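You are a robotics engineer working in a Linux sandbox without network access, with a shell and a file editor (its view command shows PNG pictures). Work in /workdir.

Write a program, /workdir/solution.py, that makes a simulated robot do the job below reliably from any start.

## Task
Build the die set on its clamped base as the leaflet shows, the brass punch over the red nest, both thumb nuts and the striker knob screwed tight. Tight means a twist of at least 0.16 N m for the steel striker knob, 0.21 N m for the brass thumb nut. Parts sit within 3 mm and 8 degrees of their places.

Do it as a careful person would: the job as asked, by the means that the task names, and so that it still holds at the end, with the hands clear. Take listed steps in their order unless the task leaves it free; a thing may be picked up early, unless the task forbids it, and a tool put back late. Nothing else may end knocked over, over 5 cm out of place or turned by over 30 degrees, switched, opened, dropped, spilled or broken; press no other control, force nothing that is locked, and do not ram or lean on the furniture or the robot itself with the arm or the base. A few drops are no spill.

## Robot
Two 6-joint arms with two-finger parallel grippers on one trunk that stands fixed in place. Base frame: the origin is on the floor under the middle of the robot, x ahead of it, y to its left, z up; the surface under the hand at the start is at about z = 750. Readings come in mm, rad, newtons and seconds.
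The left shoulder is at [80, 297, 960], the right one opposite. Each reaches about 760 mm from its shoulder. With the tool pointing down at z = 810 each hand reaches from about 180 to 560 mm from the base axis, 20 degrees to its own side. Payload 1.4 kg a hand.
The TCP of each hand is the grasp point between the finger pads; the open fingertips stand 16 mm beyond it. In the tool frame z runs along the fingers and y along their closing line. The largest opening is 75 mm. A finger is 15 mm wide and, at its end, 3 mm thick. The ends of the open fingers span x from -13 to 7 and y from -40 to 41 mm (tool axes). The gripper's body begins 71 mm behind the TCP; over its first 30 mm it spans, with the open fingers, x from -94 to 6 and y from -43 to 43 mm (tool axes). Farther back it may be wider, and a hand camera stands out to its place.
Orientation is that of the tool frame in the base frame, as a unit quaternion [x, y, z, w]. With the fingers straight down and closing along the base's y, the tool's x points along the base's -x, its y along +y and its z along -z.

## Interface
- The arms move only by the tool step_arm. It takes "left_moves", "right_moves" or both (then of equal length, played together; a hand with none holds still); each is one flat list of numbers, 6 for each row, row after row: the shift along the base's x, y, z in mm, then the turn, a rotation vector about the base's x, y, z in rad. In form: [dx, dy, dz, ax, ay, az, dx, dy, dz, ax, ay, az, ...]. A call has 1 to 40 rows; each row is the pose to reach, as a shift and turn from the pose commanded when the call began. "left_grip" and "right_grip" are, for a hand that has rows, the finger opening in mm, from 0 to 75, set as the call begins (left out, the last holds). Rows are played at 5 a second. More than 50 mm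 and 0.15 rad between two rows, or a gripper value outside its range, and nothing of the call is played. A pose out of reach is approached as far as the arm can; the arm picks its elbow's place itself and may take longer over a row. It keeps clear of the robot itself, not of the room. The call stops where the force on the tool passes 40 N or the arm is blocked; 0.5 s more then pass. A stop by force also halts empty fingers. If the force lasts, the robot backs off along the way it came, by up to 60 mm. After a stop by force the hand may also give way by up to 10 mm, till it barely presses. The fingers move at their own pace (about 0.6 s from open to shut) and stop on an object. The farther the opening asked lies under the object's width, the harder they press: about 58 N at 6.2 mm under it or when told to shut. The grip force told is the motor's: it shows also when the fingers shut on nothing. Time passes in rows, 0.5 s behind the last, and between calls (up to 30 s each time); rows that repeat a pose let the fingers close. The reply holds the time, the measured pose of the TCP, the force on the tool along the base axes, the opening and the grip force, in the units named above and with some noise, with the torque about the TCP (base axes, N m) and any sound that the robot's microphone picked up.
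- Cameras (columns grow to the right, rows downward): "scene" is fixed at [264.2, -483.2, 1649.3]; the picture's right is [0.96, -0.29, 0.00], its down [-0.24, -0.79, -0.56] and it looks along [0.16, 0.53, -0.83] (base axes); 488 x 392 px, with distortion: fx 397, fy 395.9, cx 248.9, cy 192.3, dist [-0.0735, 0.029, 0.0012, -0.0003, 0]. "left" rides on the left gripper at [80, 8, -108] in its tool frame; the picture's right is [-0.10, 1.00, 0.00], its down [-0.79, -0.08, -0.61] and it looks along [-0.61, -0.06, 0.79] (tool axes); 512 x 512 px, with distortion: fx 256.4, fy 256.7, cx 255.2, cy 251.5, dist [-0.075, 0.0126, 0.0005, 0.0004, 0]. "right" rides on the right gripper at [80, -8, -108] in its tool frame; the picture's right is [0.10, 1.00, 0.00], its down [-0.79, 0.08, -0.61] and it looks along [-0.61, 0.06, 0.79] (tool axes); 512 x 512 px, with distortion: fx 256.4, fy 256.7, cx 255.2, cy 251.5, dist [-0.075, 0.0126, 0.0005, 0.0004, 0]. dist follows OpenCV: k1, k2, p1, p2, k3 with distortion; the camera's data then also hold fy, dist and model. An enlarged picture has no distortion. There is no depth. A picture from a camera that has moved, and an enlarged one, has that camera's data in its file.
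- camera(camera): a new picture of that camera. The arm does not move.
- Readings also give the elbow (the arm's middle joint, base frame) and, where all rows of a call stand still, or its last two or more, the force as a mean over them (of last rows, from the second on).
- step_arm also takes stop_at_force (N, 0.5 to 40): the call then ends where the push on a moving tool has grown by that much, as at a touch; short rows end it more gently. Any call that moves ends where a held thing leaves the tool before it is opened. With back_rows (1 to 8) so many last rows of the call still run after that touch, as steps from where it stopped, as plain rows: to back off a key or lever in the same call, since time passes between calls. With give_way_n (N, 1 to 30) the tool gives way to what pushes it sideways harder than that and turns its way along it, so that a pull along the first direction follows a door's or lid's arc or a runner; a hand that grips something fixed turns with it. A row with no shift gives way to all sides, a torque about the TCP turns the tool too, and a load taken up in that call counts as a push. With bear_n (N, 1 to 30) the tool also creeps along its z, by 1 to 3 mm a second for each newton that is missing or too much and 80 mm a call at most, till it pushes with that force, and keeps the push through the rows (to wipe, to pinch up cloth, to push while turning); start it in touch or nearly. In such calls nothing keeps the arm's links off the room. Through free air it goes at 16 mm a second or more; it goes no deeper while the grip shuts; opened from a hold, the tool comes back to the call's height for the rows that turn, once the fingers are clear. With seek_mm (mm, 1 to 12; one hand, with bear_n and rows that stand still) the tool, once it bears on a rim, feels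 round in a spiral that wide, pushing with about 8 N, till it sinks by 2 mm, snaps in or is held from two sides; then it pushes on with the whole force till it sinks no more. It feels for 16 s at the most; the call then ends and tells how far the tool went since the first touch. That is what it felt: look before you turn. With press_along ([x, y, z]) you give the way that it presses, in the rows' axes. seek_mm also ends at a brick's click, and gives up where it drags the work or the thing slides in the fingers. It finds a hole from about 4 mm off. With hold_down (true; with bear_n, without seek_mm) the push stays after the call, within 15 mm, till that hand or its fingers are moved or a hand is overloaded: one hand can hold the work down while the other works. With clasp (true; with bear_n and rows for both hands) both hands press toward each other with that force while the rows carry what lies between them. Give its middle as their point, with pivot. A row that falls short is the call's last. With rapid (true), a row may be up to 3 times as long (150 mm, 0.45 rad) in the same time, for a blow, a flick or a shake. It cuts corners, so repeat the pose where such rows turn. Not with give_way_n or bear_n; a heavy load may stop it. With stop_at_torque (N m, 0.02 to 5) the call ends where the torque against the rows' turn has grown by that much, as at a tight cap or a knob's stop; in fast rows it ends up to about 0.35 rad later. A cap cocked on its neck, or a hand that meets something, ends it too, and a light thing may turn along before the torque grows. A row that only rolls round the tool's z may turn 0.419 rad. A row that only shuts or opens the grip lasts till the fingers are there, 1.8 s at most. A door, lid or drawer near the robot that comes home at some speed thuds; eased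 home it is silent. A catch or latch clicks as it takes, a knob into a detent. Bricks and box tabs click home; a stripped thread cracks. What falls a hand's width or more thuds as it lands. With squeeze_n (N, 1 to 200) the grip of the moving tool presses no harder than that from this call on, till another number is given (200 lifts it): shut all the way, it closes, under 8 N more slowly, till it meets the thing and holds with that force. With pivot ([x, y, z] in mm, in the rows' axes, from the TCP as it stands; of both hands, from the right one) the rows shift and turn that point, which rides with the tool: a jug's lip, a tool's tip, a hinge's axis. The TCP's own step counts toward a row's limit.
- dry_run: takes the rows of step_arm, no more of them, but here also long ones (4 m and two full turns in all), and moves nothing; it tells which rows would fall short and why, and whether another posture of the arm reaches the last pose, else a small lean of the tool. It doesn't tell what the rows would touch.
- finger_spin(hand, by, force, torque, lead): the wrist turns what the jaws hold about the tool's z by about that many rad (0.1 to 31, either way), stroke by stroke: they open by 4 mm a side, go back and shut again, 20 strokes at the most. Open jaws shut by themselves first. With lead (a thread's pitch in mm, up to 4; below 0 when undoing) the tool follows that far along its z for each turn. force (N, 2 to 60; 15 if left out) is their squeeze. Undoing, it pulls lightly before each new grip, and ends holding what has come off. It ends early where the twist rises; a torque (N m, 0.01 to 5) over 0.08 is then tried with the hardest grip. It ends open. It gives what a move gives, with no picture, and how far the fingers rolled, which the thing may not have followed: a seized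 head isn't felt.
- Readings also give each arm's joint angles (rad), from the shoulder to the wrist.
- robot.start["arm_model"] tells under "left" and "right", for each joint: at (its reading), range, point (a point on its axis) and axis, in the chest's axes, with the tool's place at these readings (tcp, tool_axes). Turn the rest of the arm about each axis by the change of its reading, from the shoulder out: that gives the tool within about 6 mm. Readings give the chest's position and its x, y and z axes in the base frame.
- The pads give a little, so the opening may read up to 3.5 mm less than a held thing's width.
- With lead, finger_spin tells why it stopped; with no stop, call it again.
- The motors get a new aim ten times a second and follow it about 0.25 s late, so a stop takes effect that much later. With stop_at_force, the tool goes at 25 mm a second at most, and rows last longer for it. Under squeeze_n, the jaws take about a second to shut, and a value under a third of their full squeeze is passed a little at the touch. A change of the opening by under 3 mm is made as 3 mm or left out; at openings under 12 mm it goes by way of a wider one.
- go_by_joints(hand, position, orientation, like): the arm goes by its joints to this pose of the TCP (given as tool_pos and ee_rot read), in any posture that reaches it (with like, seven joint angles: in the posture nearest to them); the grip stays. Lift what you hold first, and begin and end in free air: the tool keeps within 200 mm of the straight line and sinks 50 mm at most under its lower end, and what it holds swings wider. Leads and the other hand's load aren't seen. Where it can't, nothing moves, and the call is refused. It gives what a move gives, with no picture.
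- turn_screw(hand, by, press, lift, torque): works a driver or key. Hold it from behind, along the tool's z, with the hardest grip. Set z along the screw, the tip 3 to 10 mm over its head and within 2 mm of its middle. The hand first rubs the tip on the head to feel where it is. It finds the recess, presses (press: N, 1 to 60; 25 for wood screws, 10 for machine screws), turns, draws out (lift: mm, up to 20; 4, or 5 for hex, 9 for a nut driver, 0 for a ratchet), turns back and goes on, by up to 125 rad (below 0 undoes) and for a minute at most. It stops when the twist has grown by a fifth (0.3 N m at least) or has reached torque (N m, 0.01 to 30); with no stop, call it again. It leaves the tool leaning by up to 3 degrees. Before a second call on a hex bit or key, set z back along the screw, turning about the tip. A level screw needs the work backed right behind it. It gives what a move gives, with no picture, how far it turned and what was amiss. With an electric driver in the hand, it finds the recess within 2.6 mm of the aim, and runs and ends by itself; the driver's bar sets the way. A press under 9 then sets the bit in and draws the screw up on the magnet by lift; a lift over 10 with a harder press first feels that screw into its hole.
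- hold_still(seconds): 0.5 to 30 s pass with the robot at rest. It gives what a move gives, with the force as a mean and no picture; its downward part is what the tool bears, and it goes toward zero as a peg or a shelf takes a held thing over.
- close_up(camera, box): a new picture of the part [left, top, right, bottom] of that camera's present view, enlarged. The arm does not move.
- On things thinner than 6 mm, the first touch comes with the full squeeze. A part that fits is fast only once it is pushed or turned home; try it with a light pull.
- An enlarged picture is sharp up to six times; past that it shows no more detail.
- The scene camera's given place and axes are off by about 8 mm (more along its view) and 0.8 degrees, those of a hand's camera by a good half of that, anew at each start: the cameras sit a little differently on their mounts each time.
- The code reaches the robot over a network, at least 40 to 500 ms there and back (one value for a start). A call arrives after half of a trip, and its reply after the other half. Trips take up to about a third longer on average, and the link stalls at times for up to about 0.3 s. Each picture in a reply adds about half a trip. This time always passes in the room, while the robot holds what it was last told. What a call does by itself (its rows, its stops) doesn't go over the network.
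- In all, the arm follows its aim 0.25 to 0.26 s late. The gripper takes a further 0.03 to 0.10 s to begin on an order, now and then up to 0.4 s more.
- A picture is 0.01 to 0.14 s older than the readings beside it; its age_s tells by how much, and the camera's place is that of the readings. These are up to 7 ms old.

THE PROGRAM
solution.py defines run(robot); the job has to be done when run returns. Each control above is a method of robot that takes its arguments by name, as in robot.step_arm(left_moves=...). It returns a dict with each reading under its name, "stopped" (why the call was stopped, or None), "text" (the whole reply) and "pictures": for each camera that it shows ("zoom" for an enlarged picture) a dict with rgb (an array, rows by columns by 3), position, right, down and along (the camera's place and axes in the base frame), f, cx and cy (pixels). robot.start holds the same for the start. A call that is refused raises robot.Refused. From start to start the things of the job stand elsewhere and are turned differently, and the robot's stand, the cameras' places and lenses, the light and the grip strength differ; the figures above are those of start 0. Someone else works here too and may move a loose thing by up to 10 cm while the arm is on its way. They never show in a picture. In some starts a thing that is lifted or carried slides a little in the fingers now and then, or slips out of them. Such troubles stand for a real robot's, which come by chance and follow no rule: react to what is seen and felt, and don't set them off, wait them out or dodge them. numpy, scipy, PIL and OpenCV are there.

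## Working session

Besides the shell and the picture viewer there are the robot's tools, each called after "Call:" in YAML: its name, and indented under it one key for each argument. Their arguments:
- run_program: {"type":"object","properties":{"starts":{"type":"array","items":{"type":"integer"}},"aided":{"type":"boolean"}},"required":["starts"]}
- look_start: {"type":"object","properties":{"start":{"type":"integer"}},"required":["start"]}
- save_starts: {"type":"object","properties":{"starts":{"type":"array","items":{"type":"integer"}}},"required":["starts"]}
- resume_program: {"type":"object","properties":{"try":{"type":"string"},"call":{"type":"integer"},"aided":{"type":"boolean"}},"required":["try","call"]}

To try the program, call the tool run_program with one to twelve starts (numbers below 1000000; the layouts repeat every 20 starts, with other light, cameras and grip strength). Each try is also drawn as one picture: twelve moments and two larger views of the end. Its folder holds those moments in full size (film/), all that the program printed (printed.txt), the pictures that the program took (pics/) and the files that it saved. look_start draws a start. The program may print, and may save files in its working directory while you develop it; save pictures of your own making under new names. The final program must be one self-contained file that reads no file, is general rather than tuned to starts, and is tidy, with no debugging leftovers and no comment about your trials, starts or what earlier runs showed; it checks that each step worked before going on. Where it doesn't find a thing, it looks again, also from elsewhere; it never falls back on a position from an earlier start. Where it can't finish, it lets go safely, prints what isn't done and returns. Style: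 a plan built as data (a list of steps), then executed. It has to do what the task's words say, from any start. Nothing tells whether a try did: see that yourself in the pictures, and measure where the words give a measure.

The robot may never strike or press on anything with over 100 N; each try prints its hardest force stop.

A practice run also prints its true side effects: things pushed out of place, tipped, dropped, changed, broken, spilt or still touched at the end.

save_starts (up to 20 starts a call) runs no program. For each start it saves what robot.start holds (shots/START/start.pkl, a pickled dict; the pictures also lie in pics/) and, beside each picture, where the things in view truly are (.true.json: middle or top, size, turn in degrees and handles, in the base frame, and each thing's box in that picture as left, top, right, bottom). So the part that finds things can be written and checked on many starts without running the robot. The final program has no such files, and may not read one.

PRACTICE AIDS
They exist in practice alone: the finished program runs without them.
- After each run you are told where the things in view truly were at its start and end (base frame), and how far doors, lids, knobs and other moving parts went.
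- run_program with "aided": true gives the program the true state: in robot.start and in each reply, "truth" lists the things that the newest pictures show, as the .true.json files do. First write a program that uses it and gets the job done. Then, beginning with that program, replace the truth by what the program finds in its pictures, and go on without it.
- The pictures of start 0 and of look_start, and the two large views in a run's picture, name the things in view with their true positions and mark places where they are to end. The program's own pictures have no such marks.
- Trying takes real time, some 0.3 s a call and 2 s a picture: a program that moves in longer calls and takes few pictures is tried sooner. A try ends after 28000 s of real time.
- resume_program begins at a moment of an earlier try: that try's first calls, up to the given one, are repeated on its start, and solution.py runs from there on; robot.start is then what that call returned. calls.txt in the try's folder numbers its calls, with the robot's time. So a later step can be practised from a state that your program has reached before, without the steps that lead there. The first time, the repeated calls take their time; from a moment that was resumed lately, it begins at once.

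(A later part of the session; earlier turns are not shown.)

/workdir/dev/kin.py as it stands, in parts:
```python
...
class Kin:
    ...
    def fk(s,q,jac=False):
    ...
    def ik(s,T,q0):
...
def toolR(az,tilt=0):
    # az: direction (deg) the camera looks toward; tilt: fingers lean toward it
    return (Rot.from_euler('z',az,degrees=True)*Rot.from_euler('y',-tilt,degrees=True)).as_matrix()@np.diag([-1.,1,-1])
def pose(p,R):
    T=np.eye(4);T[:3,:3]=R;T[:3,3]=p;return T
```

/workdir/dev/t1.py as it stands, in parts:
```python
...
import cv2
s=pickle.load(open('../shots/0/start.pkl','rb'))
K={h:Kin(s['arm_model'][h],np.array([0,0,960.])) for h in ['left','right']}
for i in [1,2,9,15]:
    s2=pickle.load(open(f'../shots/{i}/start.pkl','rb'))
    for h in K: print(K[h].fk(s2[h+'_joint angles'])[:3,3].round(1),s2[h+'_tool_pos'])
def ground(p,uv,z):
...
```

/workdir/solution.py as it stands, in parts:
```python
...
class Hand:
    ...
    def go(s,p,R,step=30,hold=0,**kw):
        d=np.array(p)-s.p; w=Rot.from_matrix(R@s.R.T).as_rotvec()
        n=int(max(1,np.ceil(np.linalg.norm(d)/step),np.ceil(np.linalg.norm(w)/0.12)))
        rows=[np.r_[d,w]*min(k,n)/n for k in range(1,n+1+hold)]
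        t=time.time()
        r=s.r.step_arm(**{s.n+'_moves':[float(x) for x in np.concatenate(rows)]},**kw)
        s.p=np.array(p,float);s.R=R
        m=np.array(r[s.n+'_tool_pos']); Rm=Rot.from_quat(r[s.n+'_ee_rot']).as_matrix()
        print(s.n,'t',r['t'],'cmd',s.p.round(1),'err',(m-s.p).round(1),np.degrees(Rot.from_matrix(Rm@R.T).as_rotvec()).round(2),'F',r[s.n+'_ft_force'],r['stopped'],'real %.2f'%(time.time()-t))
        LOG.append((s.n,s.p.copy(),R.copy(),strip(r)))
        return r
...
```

View /workdir/tmp/a.png

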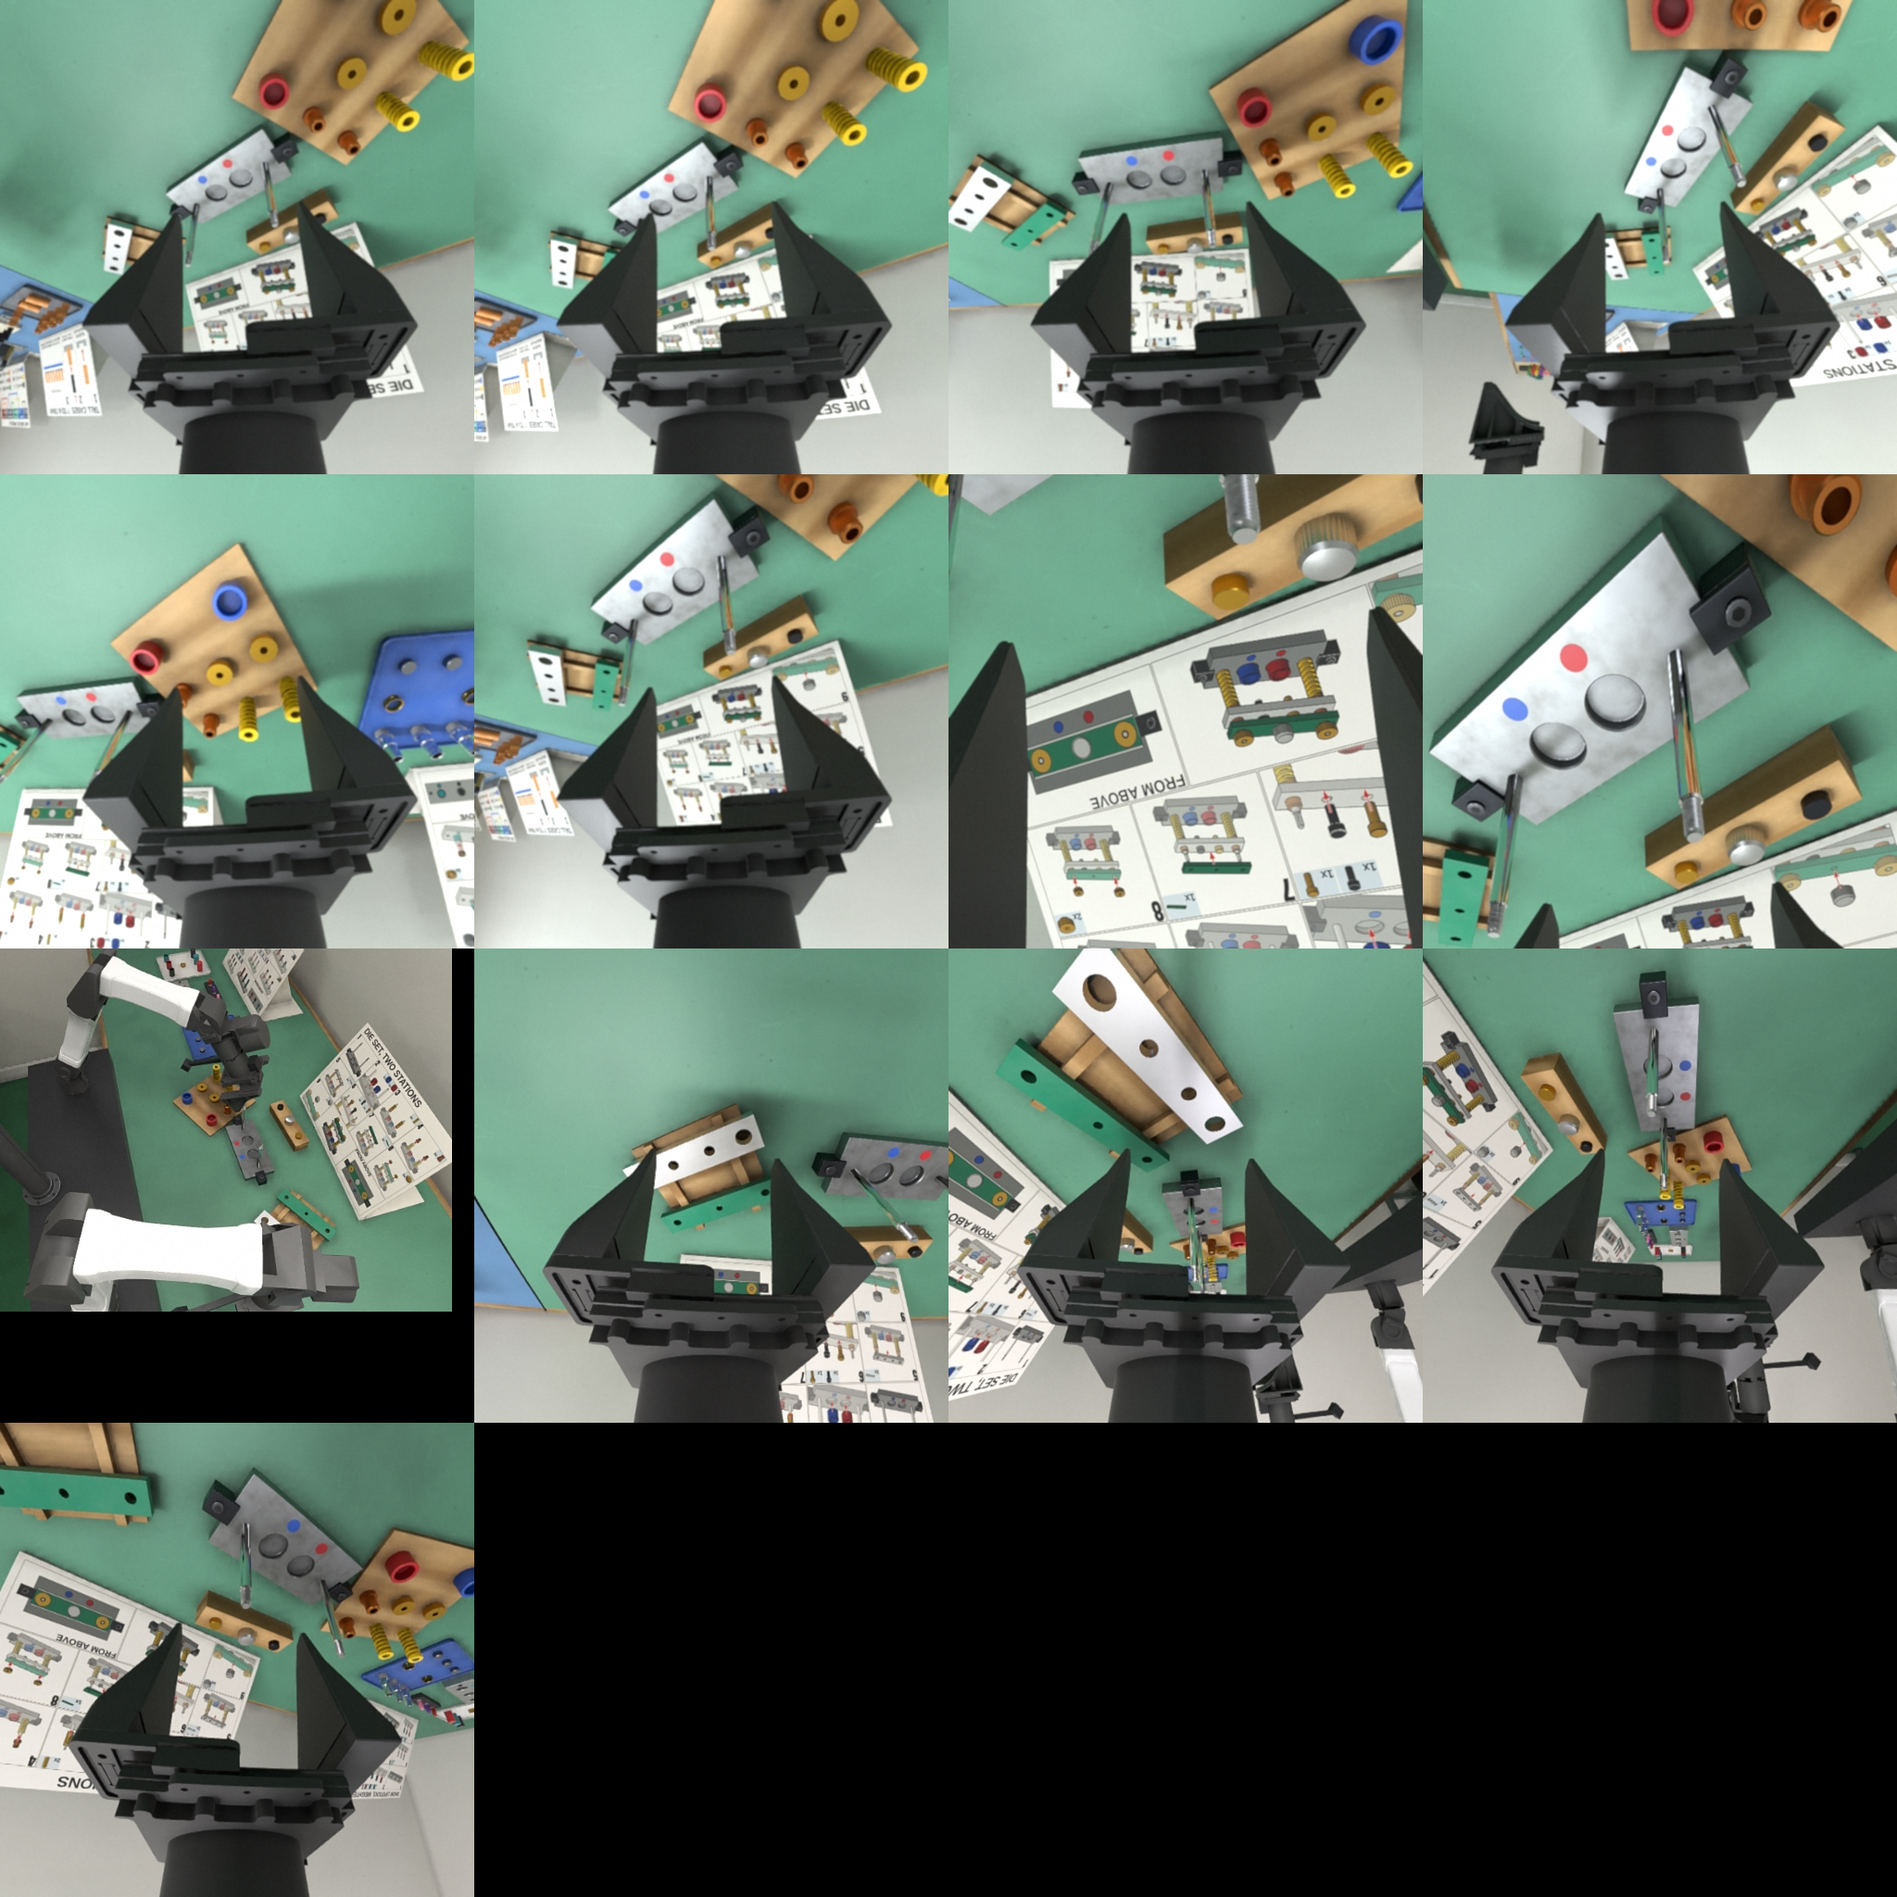

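```bash
cd /workdir/dev; cat > t2.py <<'EOF'
from kin import *
np.set_printoptions(suppress=True,linewidth=200)
s=pickle.load(open('../shots/0/start.pkl','rb'))
K={h:Kin(s['arm_model'][h],np.array([0,0,960.])) for h in ['left','right']}
L=pickle.load(open('../runs/003_start0/log.pkl','rb'))
import matplotlib; matplotlib.use('Agg'); import matplotlib.pyplot as plt
C=[];M=[];TQ=[]
for e in L:
    if e[0]!='left': continue
    h,p,R,r=e
    q=np.array(r[h+'_joint angles'])
    qc,err=K[h].ik(pose(p,R),q)
    Tm=pose(r[h+'_tool_pos'],Rot.from_quat(r[h+'_ee_rot']).as_matrix())
    F,J=K[h].fk(q,True); J[:3]/=1000
    C.append(qc[K[h].idx]);M.append(q[K[h].idx]);TQ.append(J.T@np.r_[r[h+'_ft_force'],r[h+'_moment']])
C=np.array(C)[5:-1];M=np.array(M)[5:-1];TQ=np.array(TQ)[5:-1]
f,a=plt.subplots(6,2,figsize=(13,10))
for j in range(6):
    a[j,0].plot(1000*C[:,j],'.-');a[j,0].plot(1000*M[:,j],'.-');a[j,1].plot(TQ[:,j],'.-');a[j,1].plot((M-C)[:,j]*80,'.-')
plt.tight_layout();plt.savefig('../tmp/a.png',dpi=90)
EOF
python3 t2.py; python3 -c "import numba" ; which gcc g++ cc; pip list 2>/dev/null
```

```text
Traceback (most recent call last):
  File "/workdir/dev/t2.py", line 6, in <module>
    import matplotlib; matplotlib.use('Agg'); import matplotlib.pyplot as plt
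    ^^^^^^^^^^^^^^^^^
ModuleNotFoundError: No module named 'matplotlib'
Traceback (most recent call last):
  File "<string>", line 1, in <module>
    import numba
ModuleNotFoundError: No module named 'numba'
which: no gcc in (/usr/local/sbin:/usr/local/bin:/usr/sbin:/usr/bin:/sbin:/bin)
which: no g++ in (/usr/local/sbin:/usr/local/bin:/usr/sbin:/usr/bin:/sbin:/bin)
which: no cc in (/usr/local/sbin:/usr/local/bin:/usr/sbin:/usr/bin:/sbin:/bin)
```

View /workdir/tmp/a.png

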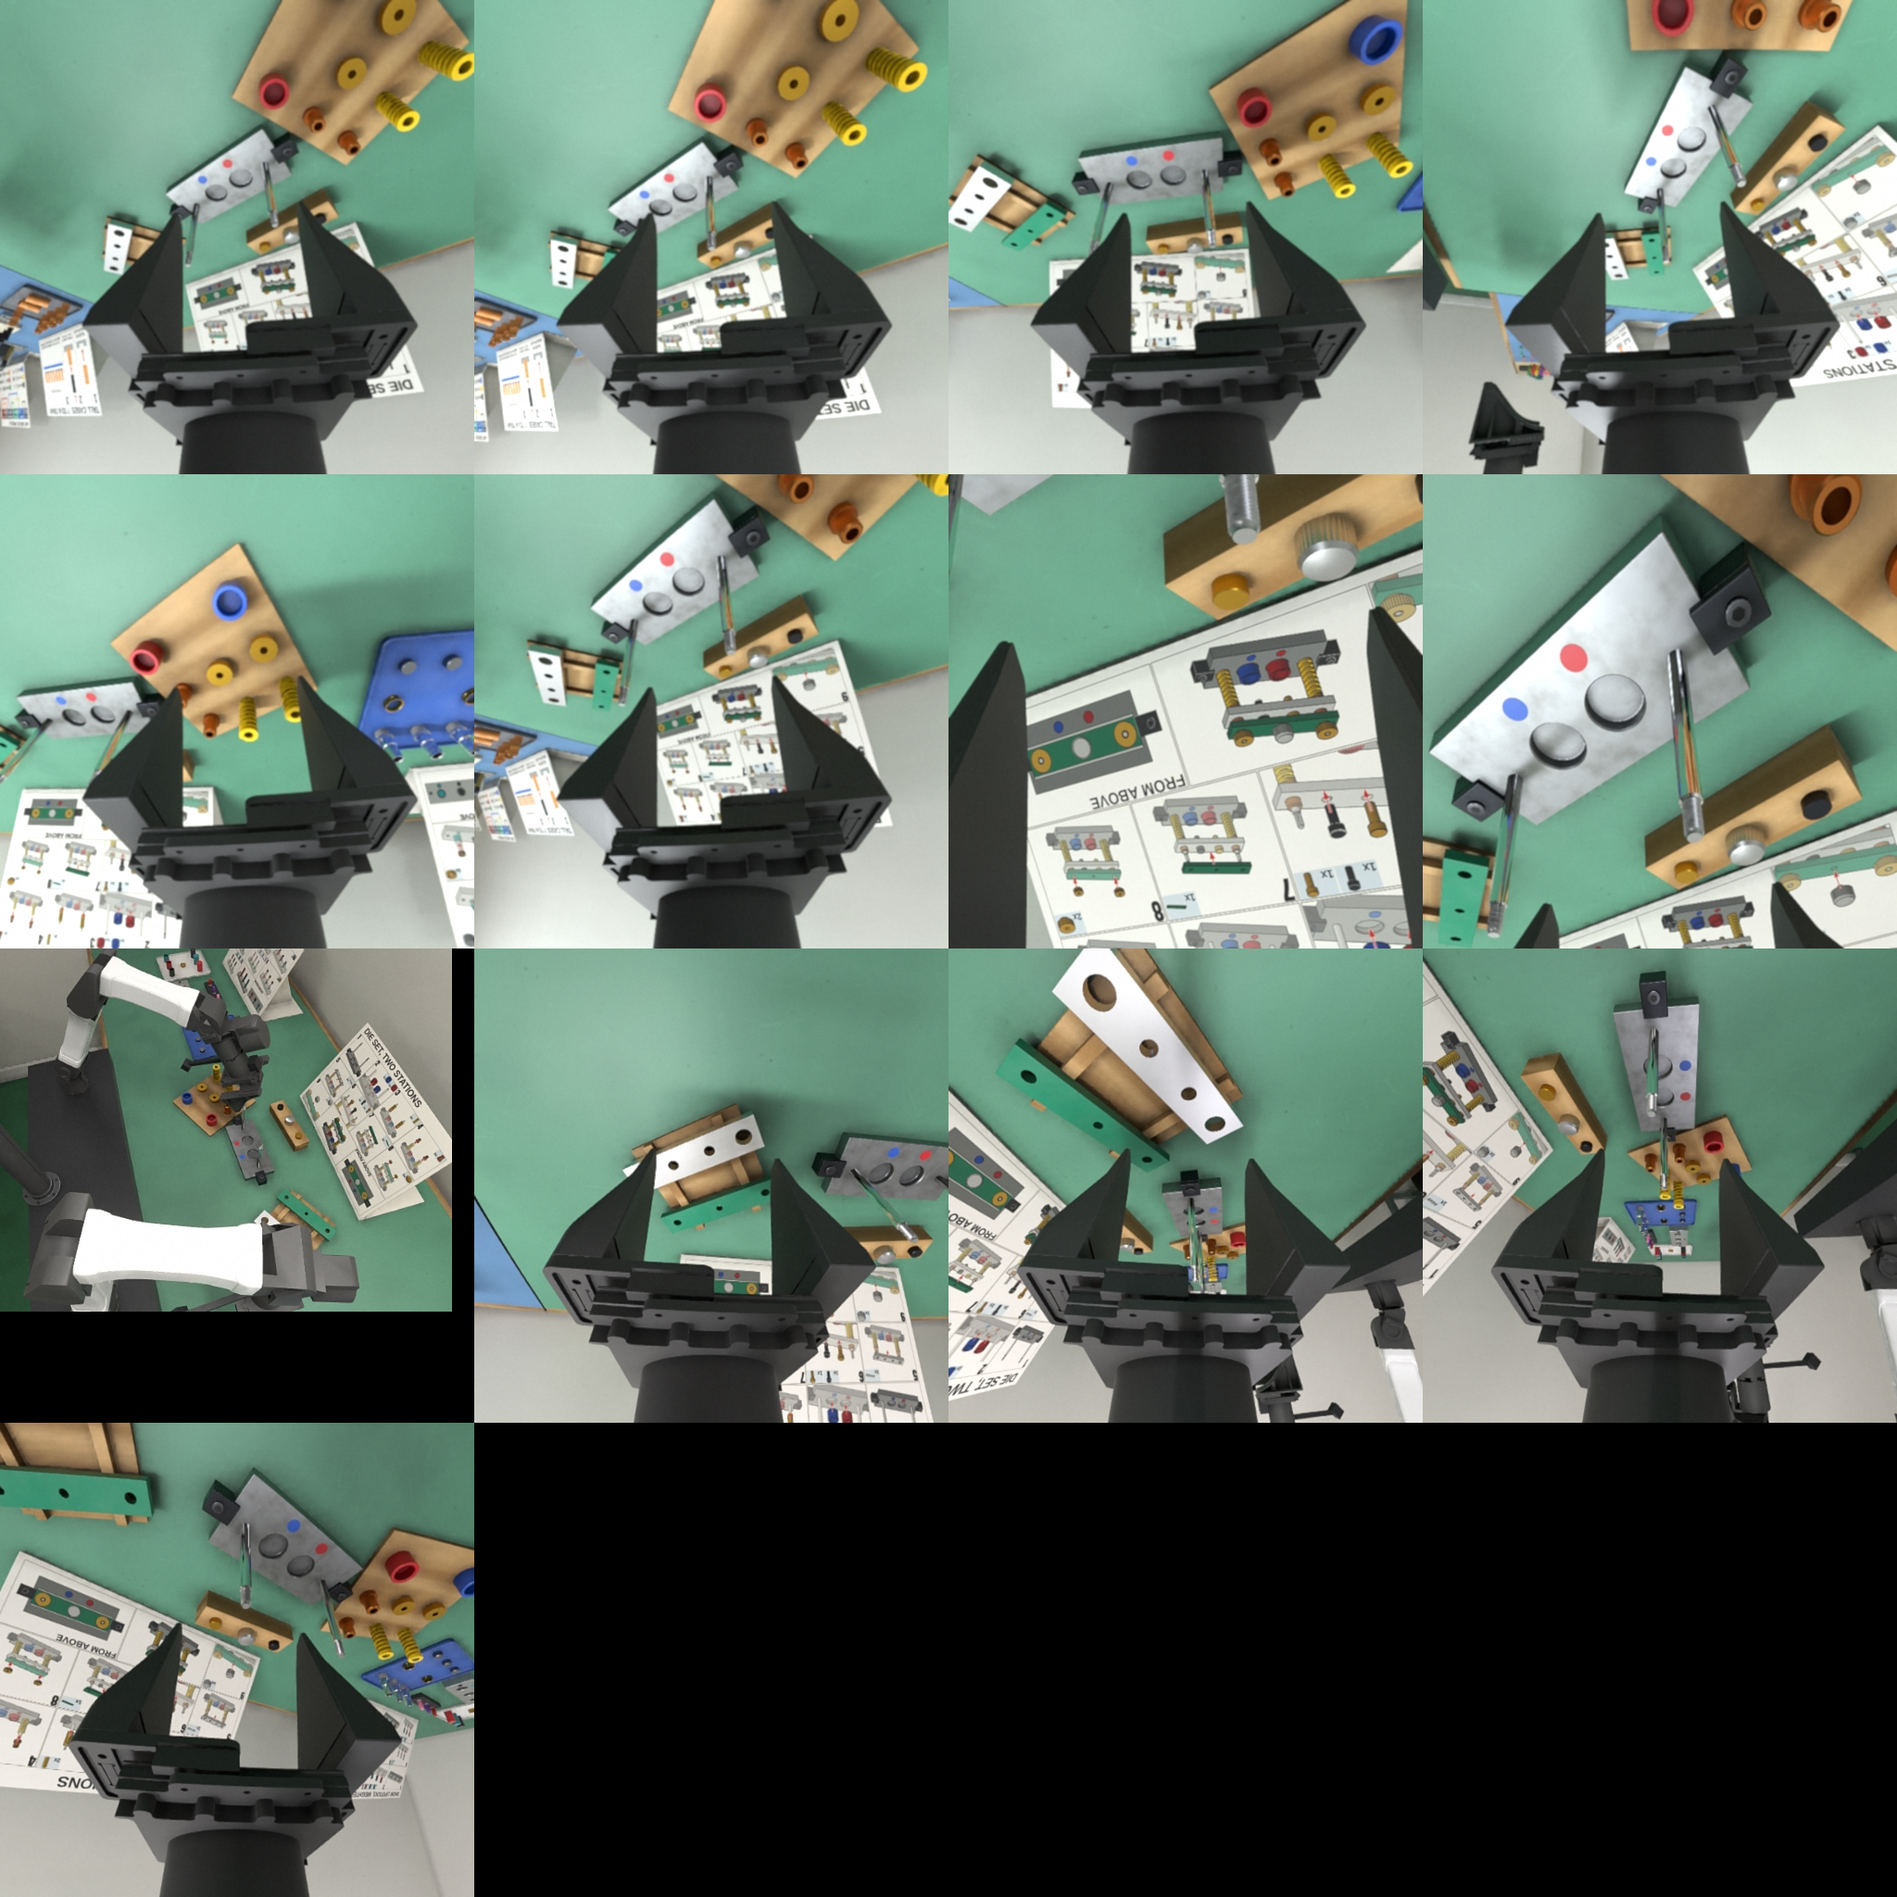

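```bash
cd /workdir/dev; cat > plot.py <<'EOF'
import numpy as np, cv2
COL=[(200,80,0),(0,120,255),(0,160,0),(0,0,200),(160,0,160),(100,100,100)]
def plot(panels,fn,cols=1,w=600,h=140):
    """panels: list of lists of y arrays or (x,y) pairs"""
    rows=(len(panels)+cols-1)//cols
    im=np.full((rows*h,cols*w,3),255,np.uint8)
    for k,P in enumerate(panels):
        ox,oy=(k%cols)*w,(k//cols)*h
        S=[(np.asarray(p[0],float),np.asarray(p[1],float),False) if isinstance(p,tuple) else (np.arange(len(p)),np.asarray(p,float),True) for p in P]
        x0=min(s[0].min() for s in S);x1=max(s[0].max() for s in S);y0=min(s[1].min() for s in S);y1=max(s[1].max() for s in S)
        f=lambda x,y:(int(ox+45+(x-x0)/(x1-x0+1e-9)*(w-55)),int(oy+h-14-(y-y0)/(y1-y0+1e-9)*(h-22)))
        cv2.rectangle(im,f(x0,y0),f(x1,y1),(200,200,200))
        if y0<0<y1: cv2.line(im,f(x0,0),f(x1,0),(200,200,200))
        for t,p in [('%.4g'%y1,(ox,oy+14)),('%.4g'%y0,(ox,oy+h-14)),('%.4g'%x0,(ox+45,oy+h-2)),('%.4g'%x1,(ox+w-45,oy+h-2))]: cv2.putText(im,t,p,0,0.38,(0,0,0))
        for c,(x,y,line) in zip(COL,S):
            pts=[f(a,b) for a,b in zip(x,y)]
            if line: cv2.polylines(im,[np.array(pts)],False,c,1,cv2.LINE_AA)
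            for p in pts: cv2.circle(im,p,2,c,-1)
    cv2.imwrite(fn,im)
def montage(fs,fn,cols=3,size=None):
    ims=[cv2.imread(f) if isinstance(f,str) else f for f in fs]
    if size: ims=[cv2.resize(i,(size,int(size*i.shape[0]/i.shape[1])),interpolation=cv2.INTER_AREA if size<i.shape[1] else cv2.INTER_CUBIC) for i in ims]
    w=max(i.shape[1] for i in ims);h=max(i.shape[0] for i in ims)
    cols=min(cols,len(ims)); rows=(len(ims)+cols-1)//cols
    W=np.zeros((rows*h,cols*w,3),np.uint8)
    for k,i in enumerate(ims): W[(k//cols)*h:(k//cols)*h+i.shape[0],(k%cols)*w:(k%cols)*w+i.shape[1]]=i
    cv2.imwrite(fn,W)
EOF
sed -i '/matplotlib/d; /^f,a=/,$d' t2.py; cat >> t2.py <<'EOF'
from plot import *
P=[]
for j in range(6): P+=[[1000*C[:,j],1000*M[:,j]],[TQ[:,j],(M-C)[:,j]*(80 if j<3 else 10)]]
plot(P,'../tmp/b.png',2)
EOF
python3 t2.py
```

```text
(no output)
```

View /workdir/tmp/b.png

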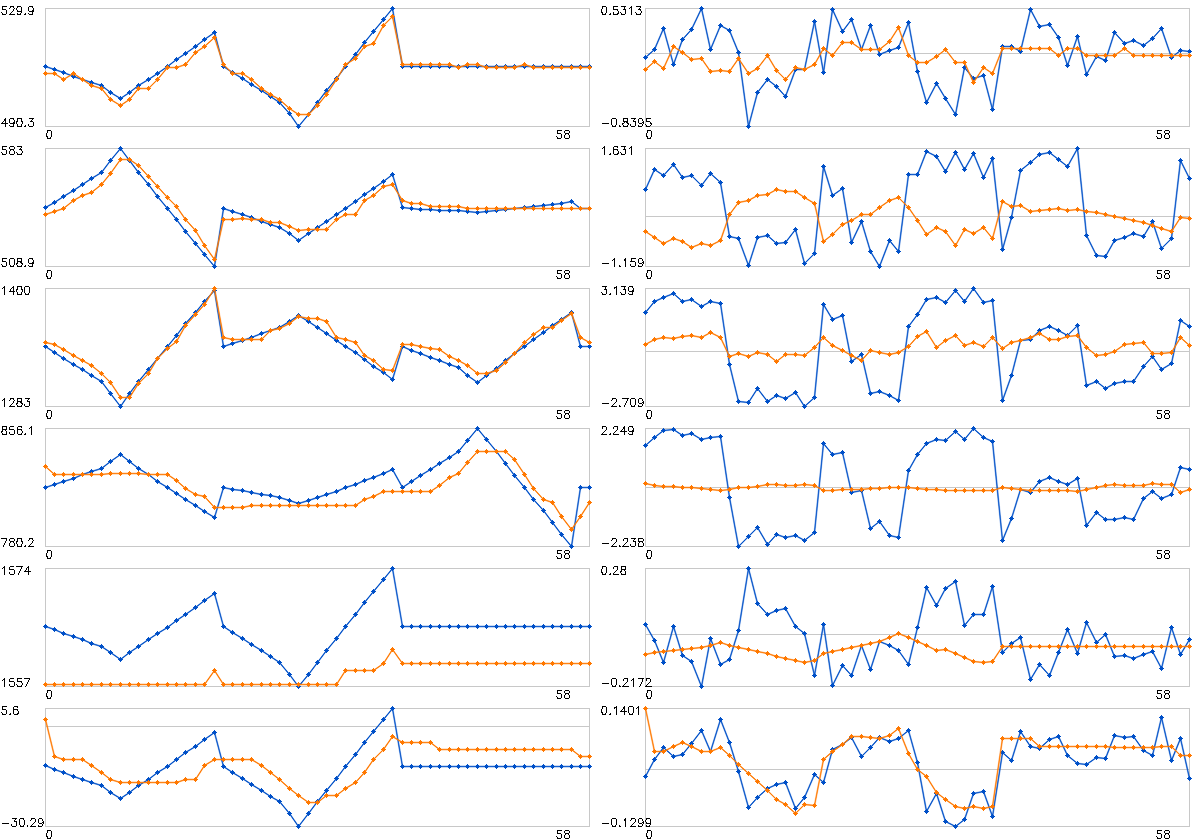

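```bash
cd /workdir; cat > dev/ex.py <<'EOF'
"""exploration helpers"""
import numpy as np, pickle, os, time, sys
from scipy.spatial.transform import Rotation as Rot
from kin import *
LOG=[]
def strip(r): return {k:v for k,v in r.items() if k!='pictures'}
class Hand:
    def __init__(s,robot,name):
        s.r=robot;s.n=name; st=robot.start
        s.p=np.array(st[name+'_tool_pos']); s.R=Rot.from_quat(st[name+'_ee_rot']).as_matrix(); s.last=st
    def go(s,p,R,step=40,hold=0,**kw):
        d=np.array(p)-s.p; w=Rot.from_matrix(R@s.R.T).as_rotvec()
        n=int(max(1,np.ceil(np.linalg.norm(d)/step),np.ceil(np.linalg.norm(w)/0.13)))
        rows=[np.r_[d,w]*min(k,n)/n for k in range(1,n+1+hold)]
        if 'grip' in kw: kw[s.n+'_grip']=kw.pop('grip')
        r=s.r.step_arm(**{s.n+'_moves':[float(x) for x in np.concatenate(rows)]},**kw)
        s.p=np.array(p,float);s.R=R; s.last=r
        m=np.array(r[s.n+'_tool_pos']); Rm=Rot.from_quat(r[s.n+'_ee_rot']).as_matrix()
        print(s.n,'t',r['t'],'cmd',s.p.round(1),'err',(m-s.p).round(1),np.degrees(Rot.from_matrix(Rm@R.T).as_rotvec()).round(2),'F',r[s.n+'_ft_force'],'w',r[s.n+'_width'],r['stopped'])
        LOG.append((s.n,s.p.copy(),R.copy(),strip(r)))
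        return r
    def shot(s,tag,P=None,rad=None,box=None):
        if box is None:
            m=np.array(s.last[s.n+'_tool_pos']); Rm=Rot.from_quat(s.last[s.n+'_ee_rot']).as_matrix()
            g=1 if s.n=='left' else -1
            C=np.array([[-.1*g,1,0],[-.79,-.08*g,-.61],[-.61,-.06*g,.79]])
            c=C@(Rm.T@(np.array(P)-m)-[80,8*g,-108]); uv=256+256*c[:2]/c[2]; h=min(255,256*rad/c[2])
            uv=np.clip(uv,h,511-h); box=[int(uv[0]-h),int(uv[1]-h),int(uv[0]+h),int(uv[1]+h)]
        r=s.r.close_up(camera=s.n,box=box)
        SH.append(dict(tag=tag,hand=s.n,box=box,pic=r['pictures']['zoom'],state=strip(s.last),truth=r.get('truth')))
SH=[]
def save():
    pickle.dump(LOG,open('log.pkl','wb')); pickle.dump(SH,open('shots.pkl','wb'))
EOF
cat > solution.py <<'EOF'
import sys; sys.path.insert(0,'/workdir/dev')
from ex import *
def run(robot):
    L=Hand(robot,'left');R=Hand(robot,'right')
    R.go([300,-300,980],toolR(0,0))
    for w in [75,50,30,15,0]:
        R.go([300,-300,980],toolR(0,0),grip=w,hold=3)
        R.shot('finger',box=[150,150,360,360]); R.shot('finger',box=[0,0,511,511])
    R.shot('finger',box=[210,200,300,290])
    R.go([300,-300,980],toolR(0,0),grip=75,hold=3)
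    B=[466,-6,800]
    for p,az,t in [([470,60,930],-30,20),([500,40,940],-50,30),([480,0,930],-80,30),([500,0,920],0,35),([440,20,930],30,20),([520,10,930],-30,40)]:
        L.go(p,toolR(az,t),hold=1); L.shot('base',B,150); L.shot('basez',[466,-6,770],70); L.shot('post',[466,56,870],45)
    P=[436,207,770]
    for p,az,t in [([480,200,880],0,20),([480,180,880],-50,20),([450,150,880],-90,20),([460,260,880],50,20),([500,200,870],-10,40)]:
        L.go(p,toolR(az,t),hold=1); L.shot('board',P,150); L.shot('boardz',[450,180,770],65); L.shot('boardz',[440,260,780],65)
    L.go([520,150,940],toolR(-30,40))
    for p,az,t in [([600,70,900],-40,45),([620,70,880],-20,50),([580,60,900],-60,45)]:
        L.go(p,toolR(az,t),hold=1); L.shot('block',[614,47,780],110)
    L.go([520,150,940],toolR(-30,40))
    L.go([330,250,960],toolR(-90,20))
    for p,az,t in [([540,-230,860],20,25),([520,-200,860],70,25),([490,-170,860],100,25),([540,-260,860],-20,30)]:
        R.go(p,toolR(az,t),hold=1); R.shot('plates',[515,-239,770],130); R.shot('platesz',[515,-239,770],70)
    R.go([480,-200,960],toolR(40,25))
    for p,az,t in [([470,-50,940],40,25),([480,0,940],80,30)]:
        R.go(p,toolR(az,t),hold=1); R.shot('base',B,150); R.shot('basez',[466,-6,770],70); R.shot('post',[466,-68,870],45)
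    # the hands look at one another
    L.go([330,100,900],toolR(0,0),grip=30)
    R.go([330,-80,900],toolR(90,45),hold=1); R.shot('other',[340,100,960],170);R.shot('other',[330,100,920],60)
    L.go([330,100,900],toolR(-90,0)); R.shot('other',[340,100,960],170);R.shot('other',[330,100,920],60)
    save()
EOF
```

```text
(no output)
```

Call:
run_program:
  starts: [0]
  aided: true

```text
start 0: the program ran to its end; ended at 83 s after 99 calls; force stops 0; side effects: none; picture: runs/004_start0/film.png
truly, at the start (base frame, mm): silver punch plate middle [475.0, -261.0, 772.0], turned -61.0 degrees; green backing plate middle [550.0, -220.0, 771.0], turned -61.0 degrees; red nest middle [406.0, 131.0, 771.0], turned -64.0 degrees; yellow die spring middle [469.0, 287.0, 789.0], turned -64.0 degrees; bronze bush middle [517.0, 181.0, 774.0], turned -64.0 degrees; brass punch middle [619.0, -8.0, 775.0], turned -85.0 degrees; blue nest middle [358.0, 232.0, 771.0], turned -64.0 degrees; yellow die spring middle [494.0, 235.0, 789.0], turned -64.0 degrees; bronze bush middle [463.0, 156.0, 774.0], turned -64.0 degrees; black punch middle [610.0, 101.0, 775.0], turned -85.0 degrees; steel striker knob middle [614.0, 47.0, 789.0], turned -85.0 degrees; brass thumb nut middle [413.0, 260.0, 766.0], turned -64.0 degrees; brass thumb nut middle [438.0, 208.0, 766.0], turned -64.0 degrees; plate rest middle [515.0, -239.0, 758.0], turned -61.0 degrees; wooden peg board middle [436.0, 207.0, 763.0], turned -64.0 degrees; steel weight middle [460.0, 434.0, 759.0], turned -90.0 degrees
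truly, at the end (base frame, mm): silver punch plate middle [475.0, -261.0, 772.0], turned -61.0 degrees; green backing plate middle [550.0, -220.0, 771.0], turned -61.0 degrees; red nest middle [406.0, 131.0, 771.0], turned -64.0 degrees; yellow die spring middle [469.0, 287.0, 789.0], turned -64.0 degrees; bronze bush middle [517.0, 181.0, 774.0], turned -64.0 degrees; brass punch middle [619.0, -8.0, 775.0], turned -85.0 degrees; blue nest middle [358.0, 232.0, 771.0], turned -64.0 degrees; yellow die spring middle [494.0, 235.0, 789.0], turned -64.0 degrees; bronze bush middle [463.0, 156.0, 774.0], turned -64.0 degrees; black punch middle [610.0, 101.0, 775.0], turned -85.0 degrees; steel striker knob middle [614.0, 47.0, 789.0], turned -85.0 degrees; brass thumb nut middle [413.0, 260.0, 766.0], turned -64.0 degrees; brass thumb nut middle [438.0, 208.0, 766.0], turned -64.0 degrees; wooden peg board middle [436.0, 207.0, 763.0], turned -64.0 degrees; plate rest middle [515.0, -239.0, 758.0], turned -61.0 degrees; punch block middle [614.0, 47.0, 767.0], turned -85.0 degrees
err [ 0.3 -2.3  2.5] [-0.74 -0.28 -1.08] F [-7.2, 6.1, -2.7] w 75.0 None
left t 25.1 cmd [440.  20. 930.] err [2.8 0.3 0.9] [ 0.26 -1.02 -0.59] F [-1.4, 1.0, 0.0] w 75.0 None
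left t 28.2 cmd [520.  10. 930.] err [-1.7  2.9 -3. ] [0.35 0.79 0.84] F [2.5, -2.0, 1.0] w 75.0 None
left t 30.9 cmd [480. 200. 880.] err [ 1.6 -0.5  1.1] [-0.39 -0.73 -0.42] F [2.0, 0.7, 0.8] w 75.0 None
left t 33.6 cmd [480. 180. 880.] err [1.8 1.  1.3] [-0.12 -0.59  0.84] F [-6.3, 1.0, -1.2] w 75.0 None
left t 36.1 cmd [450. 150. 880.] err [1.6 1.8 1.6] [ 0.3  -0.37  0.72] F [-5.9, 1.7, 0.6] w 75.0 None
left t 41.4 cmd [460. 260. 880.] err [ 0.6 -1.6  0.6] [-0.34 -0.68 -0.91] F [-6.6, 0.7, -0.6] w 75.0 None
left t 44.5 cmd [500. 200. 870.] err [-3.8  2.6 -2.8] [0.1  0.83 0.85] F [6.8, -1.1, -1.4] w 75.0 None
left t 46.2 cmd [520. 150. 940.] err [8.1 0.6 5. ] [-0.55 -2.04  1.91] F [-4.8, 1.8, -0.9] w 75.0 None
left t 47.6 cmd [600.  70. 900.] err [-0.3  1.9 -0.1] [0.27 0.49 0.7 ] F [-9.2, 2.6, -0.8] w 75.0 None
left t 49.3 cmd [620.  70. 880.] err [-2.1 -0.3  1.7] [ 0.16  0.33 -0.92] F [-2.5, 2.1, 1.8] w 75.0 None
left t 51.6 cmd [580.  60. 900.] err [2.5 0.6 2.5] [-0.   -0.71  0.9 ] F [-9.5, 1.9, -1.4] w 75.0 None
left t 53.4 cmd [520. 150. 940.] err [-1.4 -2.  -0.7] [-0.29 -0.07 -1.85] F [6.0, -2.4, 0.5] w 75.0 None
left t 55.8 cmd [330. 250. 960.] err [ 4.5 -3.1 -0.8] [-0.79 -0.47  1.56] F [4.3, -1.4, 1.3] w 75.0 None
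right t 58.0 cmd [ 540. -230.  860.] err [-0.5 -4.6 -0.5] [-0.26  0.6  -0.7 ] F [-7.4, -2.0, -0.2] w 75.0 None
right t 60.5 cmd [ 520. -200.  860.] err [ 2.3 -2.1  1.3] [-0.34 -0.45 -1.05] F [1.9, 0.4, 0.6] w 75.0 None
right t 62.6 cmd [ 490. -170.  860.] err [ 2.  -2.2  1.3] [-0.59 -0.08 -0.87] F [-8.2, -1.6, -0.7] w 75.0 None
right t 67.2 cmd [ 540. -260.  860.] err [2.3 1.2 1.4] [ 0.   -0.55  0.97] F [-7.5, -0.5, 0.0] w 75.0 None
right t 69.9 cmd [ 480. -200.  960.] err [ 4.2 -1.4 -1.1] [-0.17 -0.49 -1.82] F [1.9, -0.8, -1.9] w 75.0 None
right t 71.5 cmd [470. -50. 940.] err [-2.1 -0.4  0.2] [0.15 0.18 0.67] F [-6.4, -3.5, -2.0] w 75.0 None
right t 74.0 cmd [480.   0. 940.] err [ 2.  -0.9  1.6] [ 0.01 -0.66 -1.02] F [-7.7, -5.6, -3.0] w 75.0 None
left t 77.5 cmd [330. 100. 900.] err [ 1.  15.2  6.2] [ -2.52  -2.06 -10.32] F [-4.4, 3.4, -1.4] w 30.4 None
right t 79.4 cmd [330. -80. 900.] err [-2.5 -1.9 -2.1] [-1.01  0.82 -0.71] F [4.4, 1.3, -1.4] w 75.0 None
left t 82.9 cmd [330. 100. 900.] err [ 0.2 15.3  5.4] [-1.54  1.22 -7.38] F [3.7, -2.9, -0.1] w 30.4 None
```

```bash
cd /workdir/dev; python3 -c "
import pickle,cv2
from plot import *
S=pickle.load(open('../runs/004_start0/shots.pkl','rb'))
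print([(i,s['tag'],round(s['pic']['f'])) for i,s in enumerate(S)])
g=lambda i:S[i]['pic']['rgb'][:,:,::-1]
import numpy as np
gam=lambda im:(255*(im/255.)**0.6).astype(np.uint8)
montage([gam(g(i)) for i in [0,4,10,-4,-3,-1]],'../tmp/a.png',3)
montage([g(i) for i in [11,12,13,20,21,22]],'../tmp/b.png',3)
"
```

```text
[(0, 'finger', 609), (1, 'finger', 229), (2, 'finger', 609), (3, 'finger', 229), (4, 'finger', 609), (5, 'finger', 229), (6, 'finger', 609), (7, 'finger', 229), (8, 'finger', 609), (9, 'finger', 229), (10, 'finger', 1450), (11, 'base', 364), (12, 'basez', 852), (13, 'post', 929), (14, 'base', 319), (15, 'basez', 701), (16, 'post', 696), (17, 'base', 288), (18, 'basez', 653), (19, 'post', 538), (20, 'base', 229), (21, 'basez', 490), (22, 'post', 563), (23, 'base', 325), (24, 'basez', 751), (25, 'post', 1101), (26, 'base', 229), (27, 'basez', 452), (28, 'post', 427), (29, 'board', 234), (30, 'boardz', 590), (31, 'boardz', 520), (32, 'board', 232), (33, 'boardz', 632), (34, 'boardz', 408), (35, 'board', 229), (36, 'boardz', 609), (37, 'boardz', 352), (38, 'board', 229), (39, 'boardz', 494), (40, 'boardz', 641), (41, 'board', 229), (42, 'boardz', 418), (43, 'boardz', 315), (44, 'block', 378), (45, 'block', 304), (46, 'block', 373), (47, 'plates', 275), (48, 'platesz', 518), (49, 'plates', 254), (50, 'platesz', 484), (51, 'plates', 229), (52, 'platesz', 383), (53, 'plates', 245), (54, 'platesz', 466), (55, 'base', 349), (56, 'basez', 795), (57, 'post', 828), (58, 'base', 279), (59, 'basez', 634), (60, 'post', 509), (61, 'other', 426), (62, 'other', 1309), (63, 'other', 426), (64, 'other', 1309)]
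```

View /workdir/tmp/a.png

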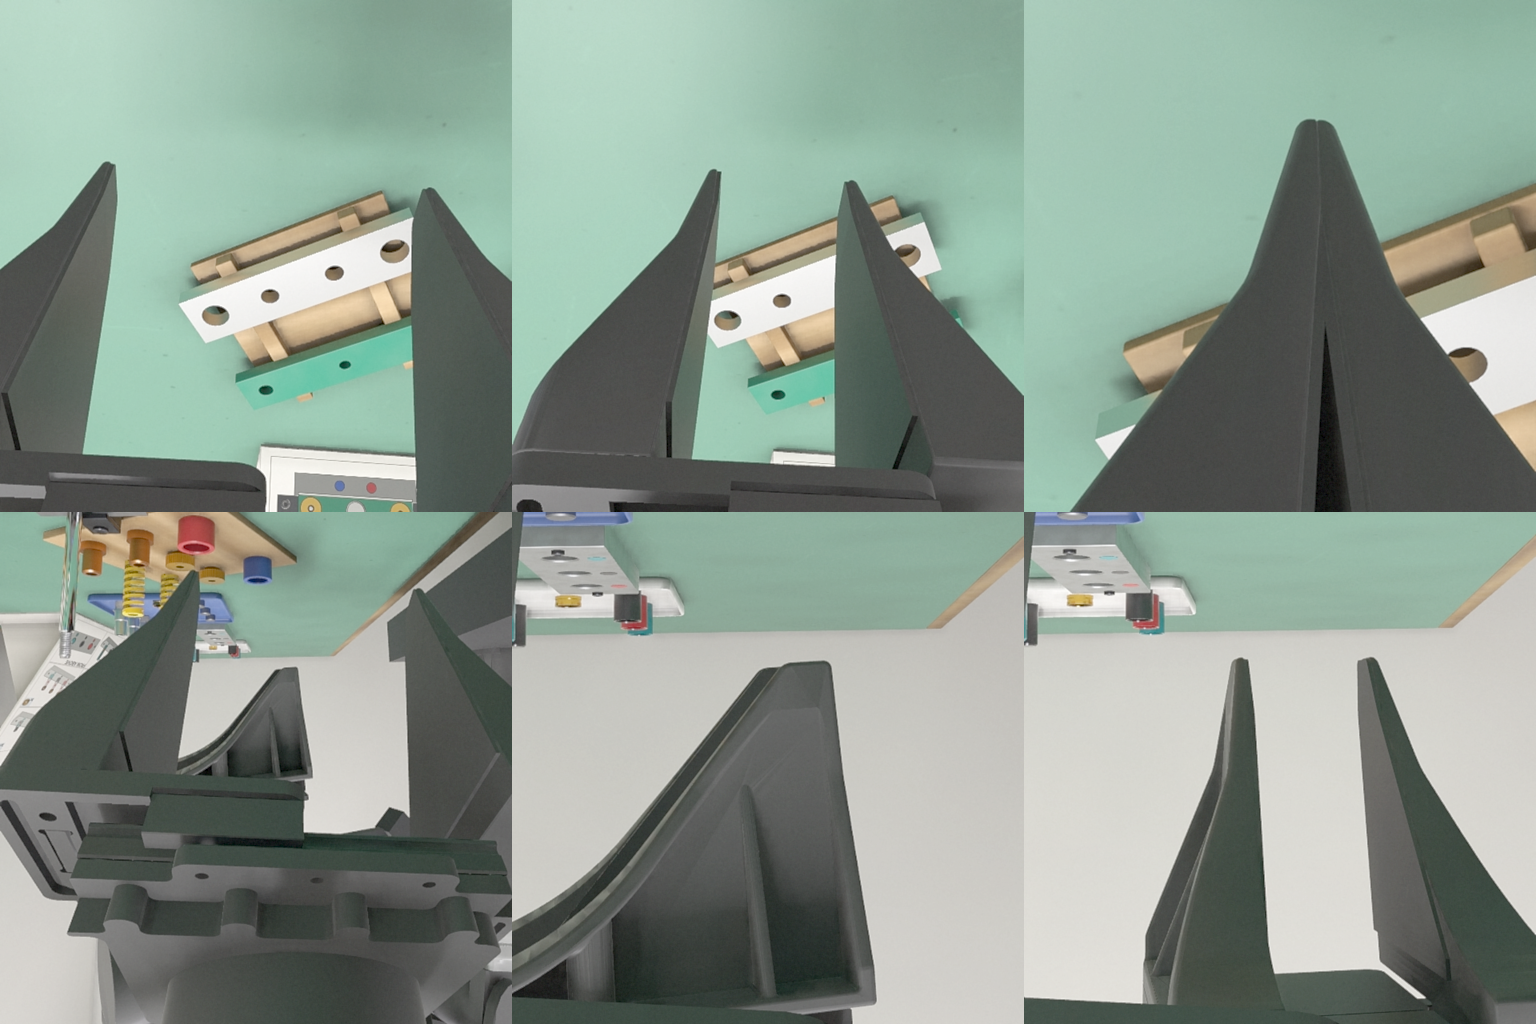

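View /workdir/tmp/b.png

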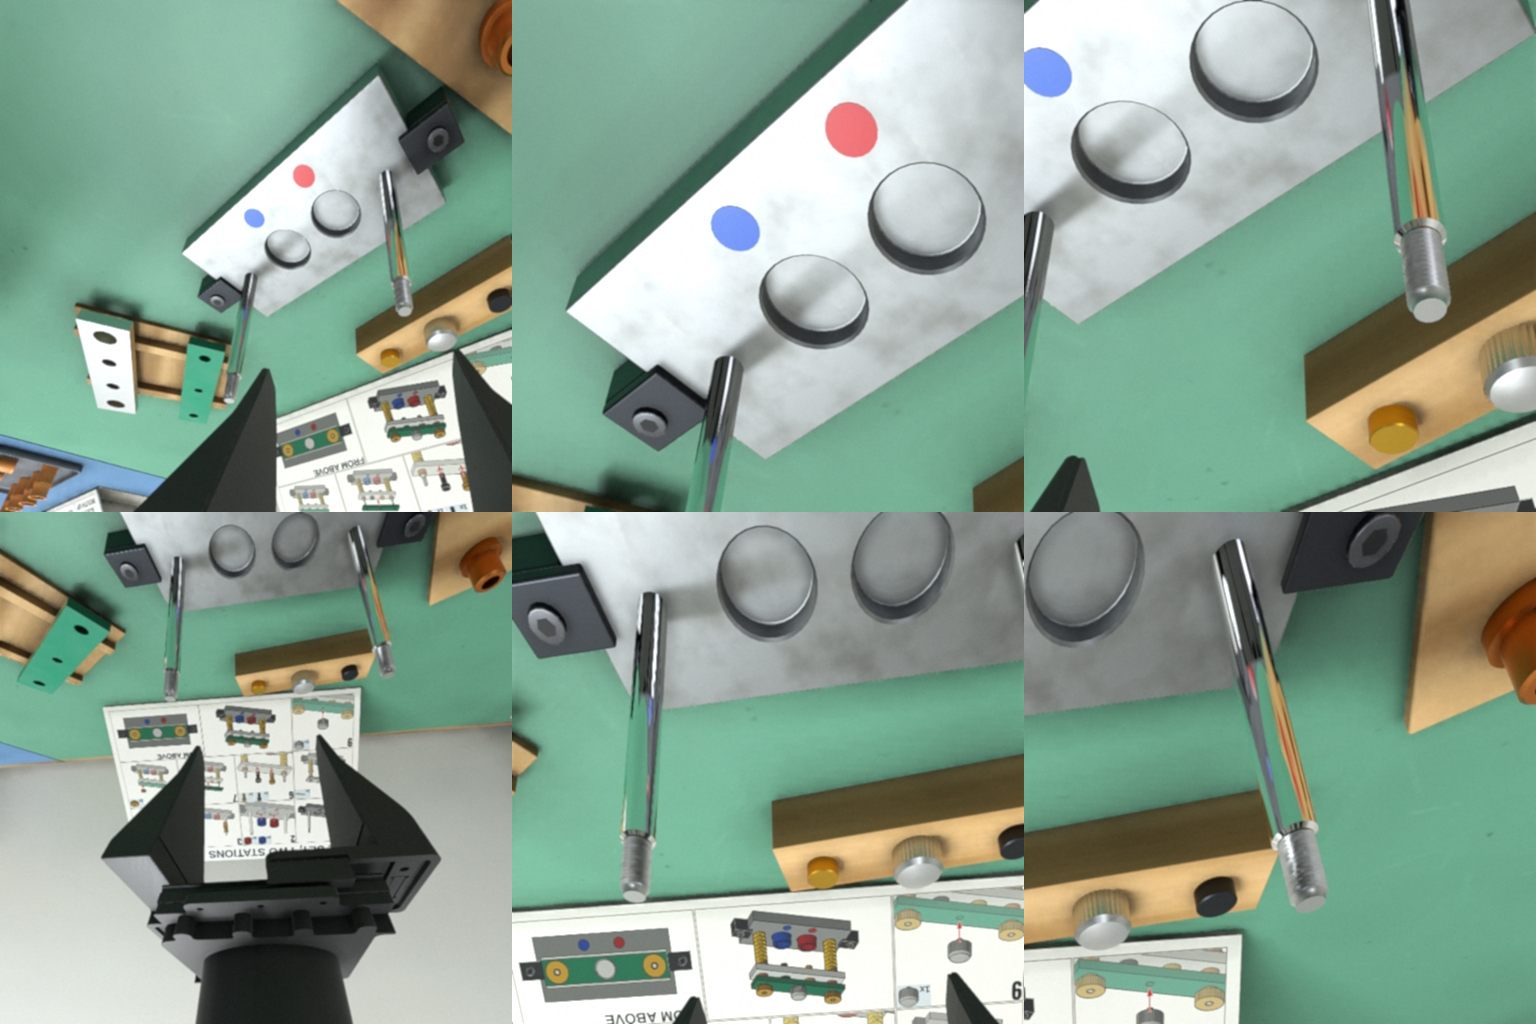

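```bash
cd /workdir/dev; python3 -c "
import pickle,cv2
from plot import *
S=pickle.load(open('../runs/004_start0/shots.pkl','rb'))
g=lambda i:S[i]['pic']['rgb'][::-1,::-1,::-1]
montage([g(i) for i in [29,30,31,45,47,49]],'../tmp/b.png',3)
"
```

```text
(no output)
```

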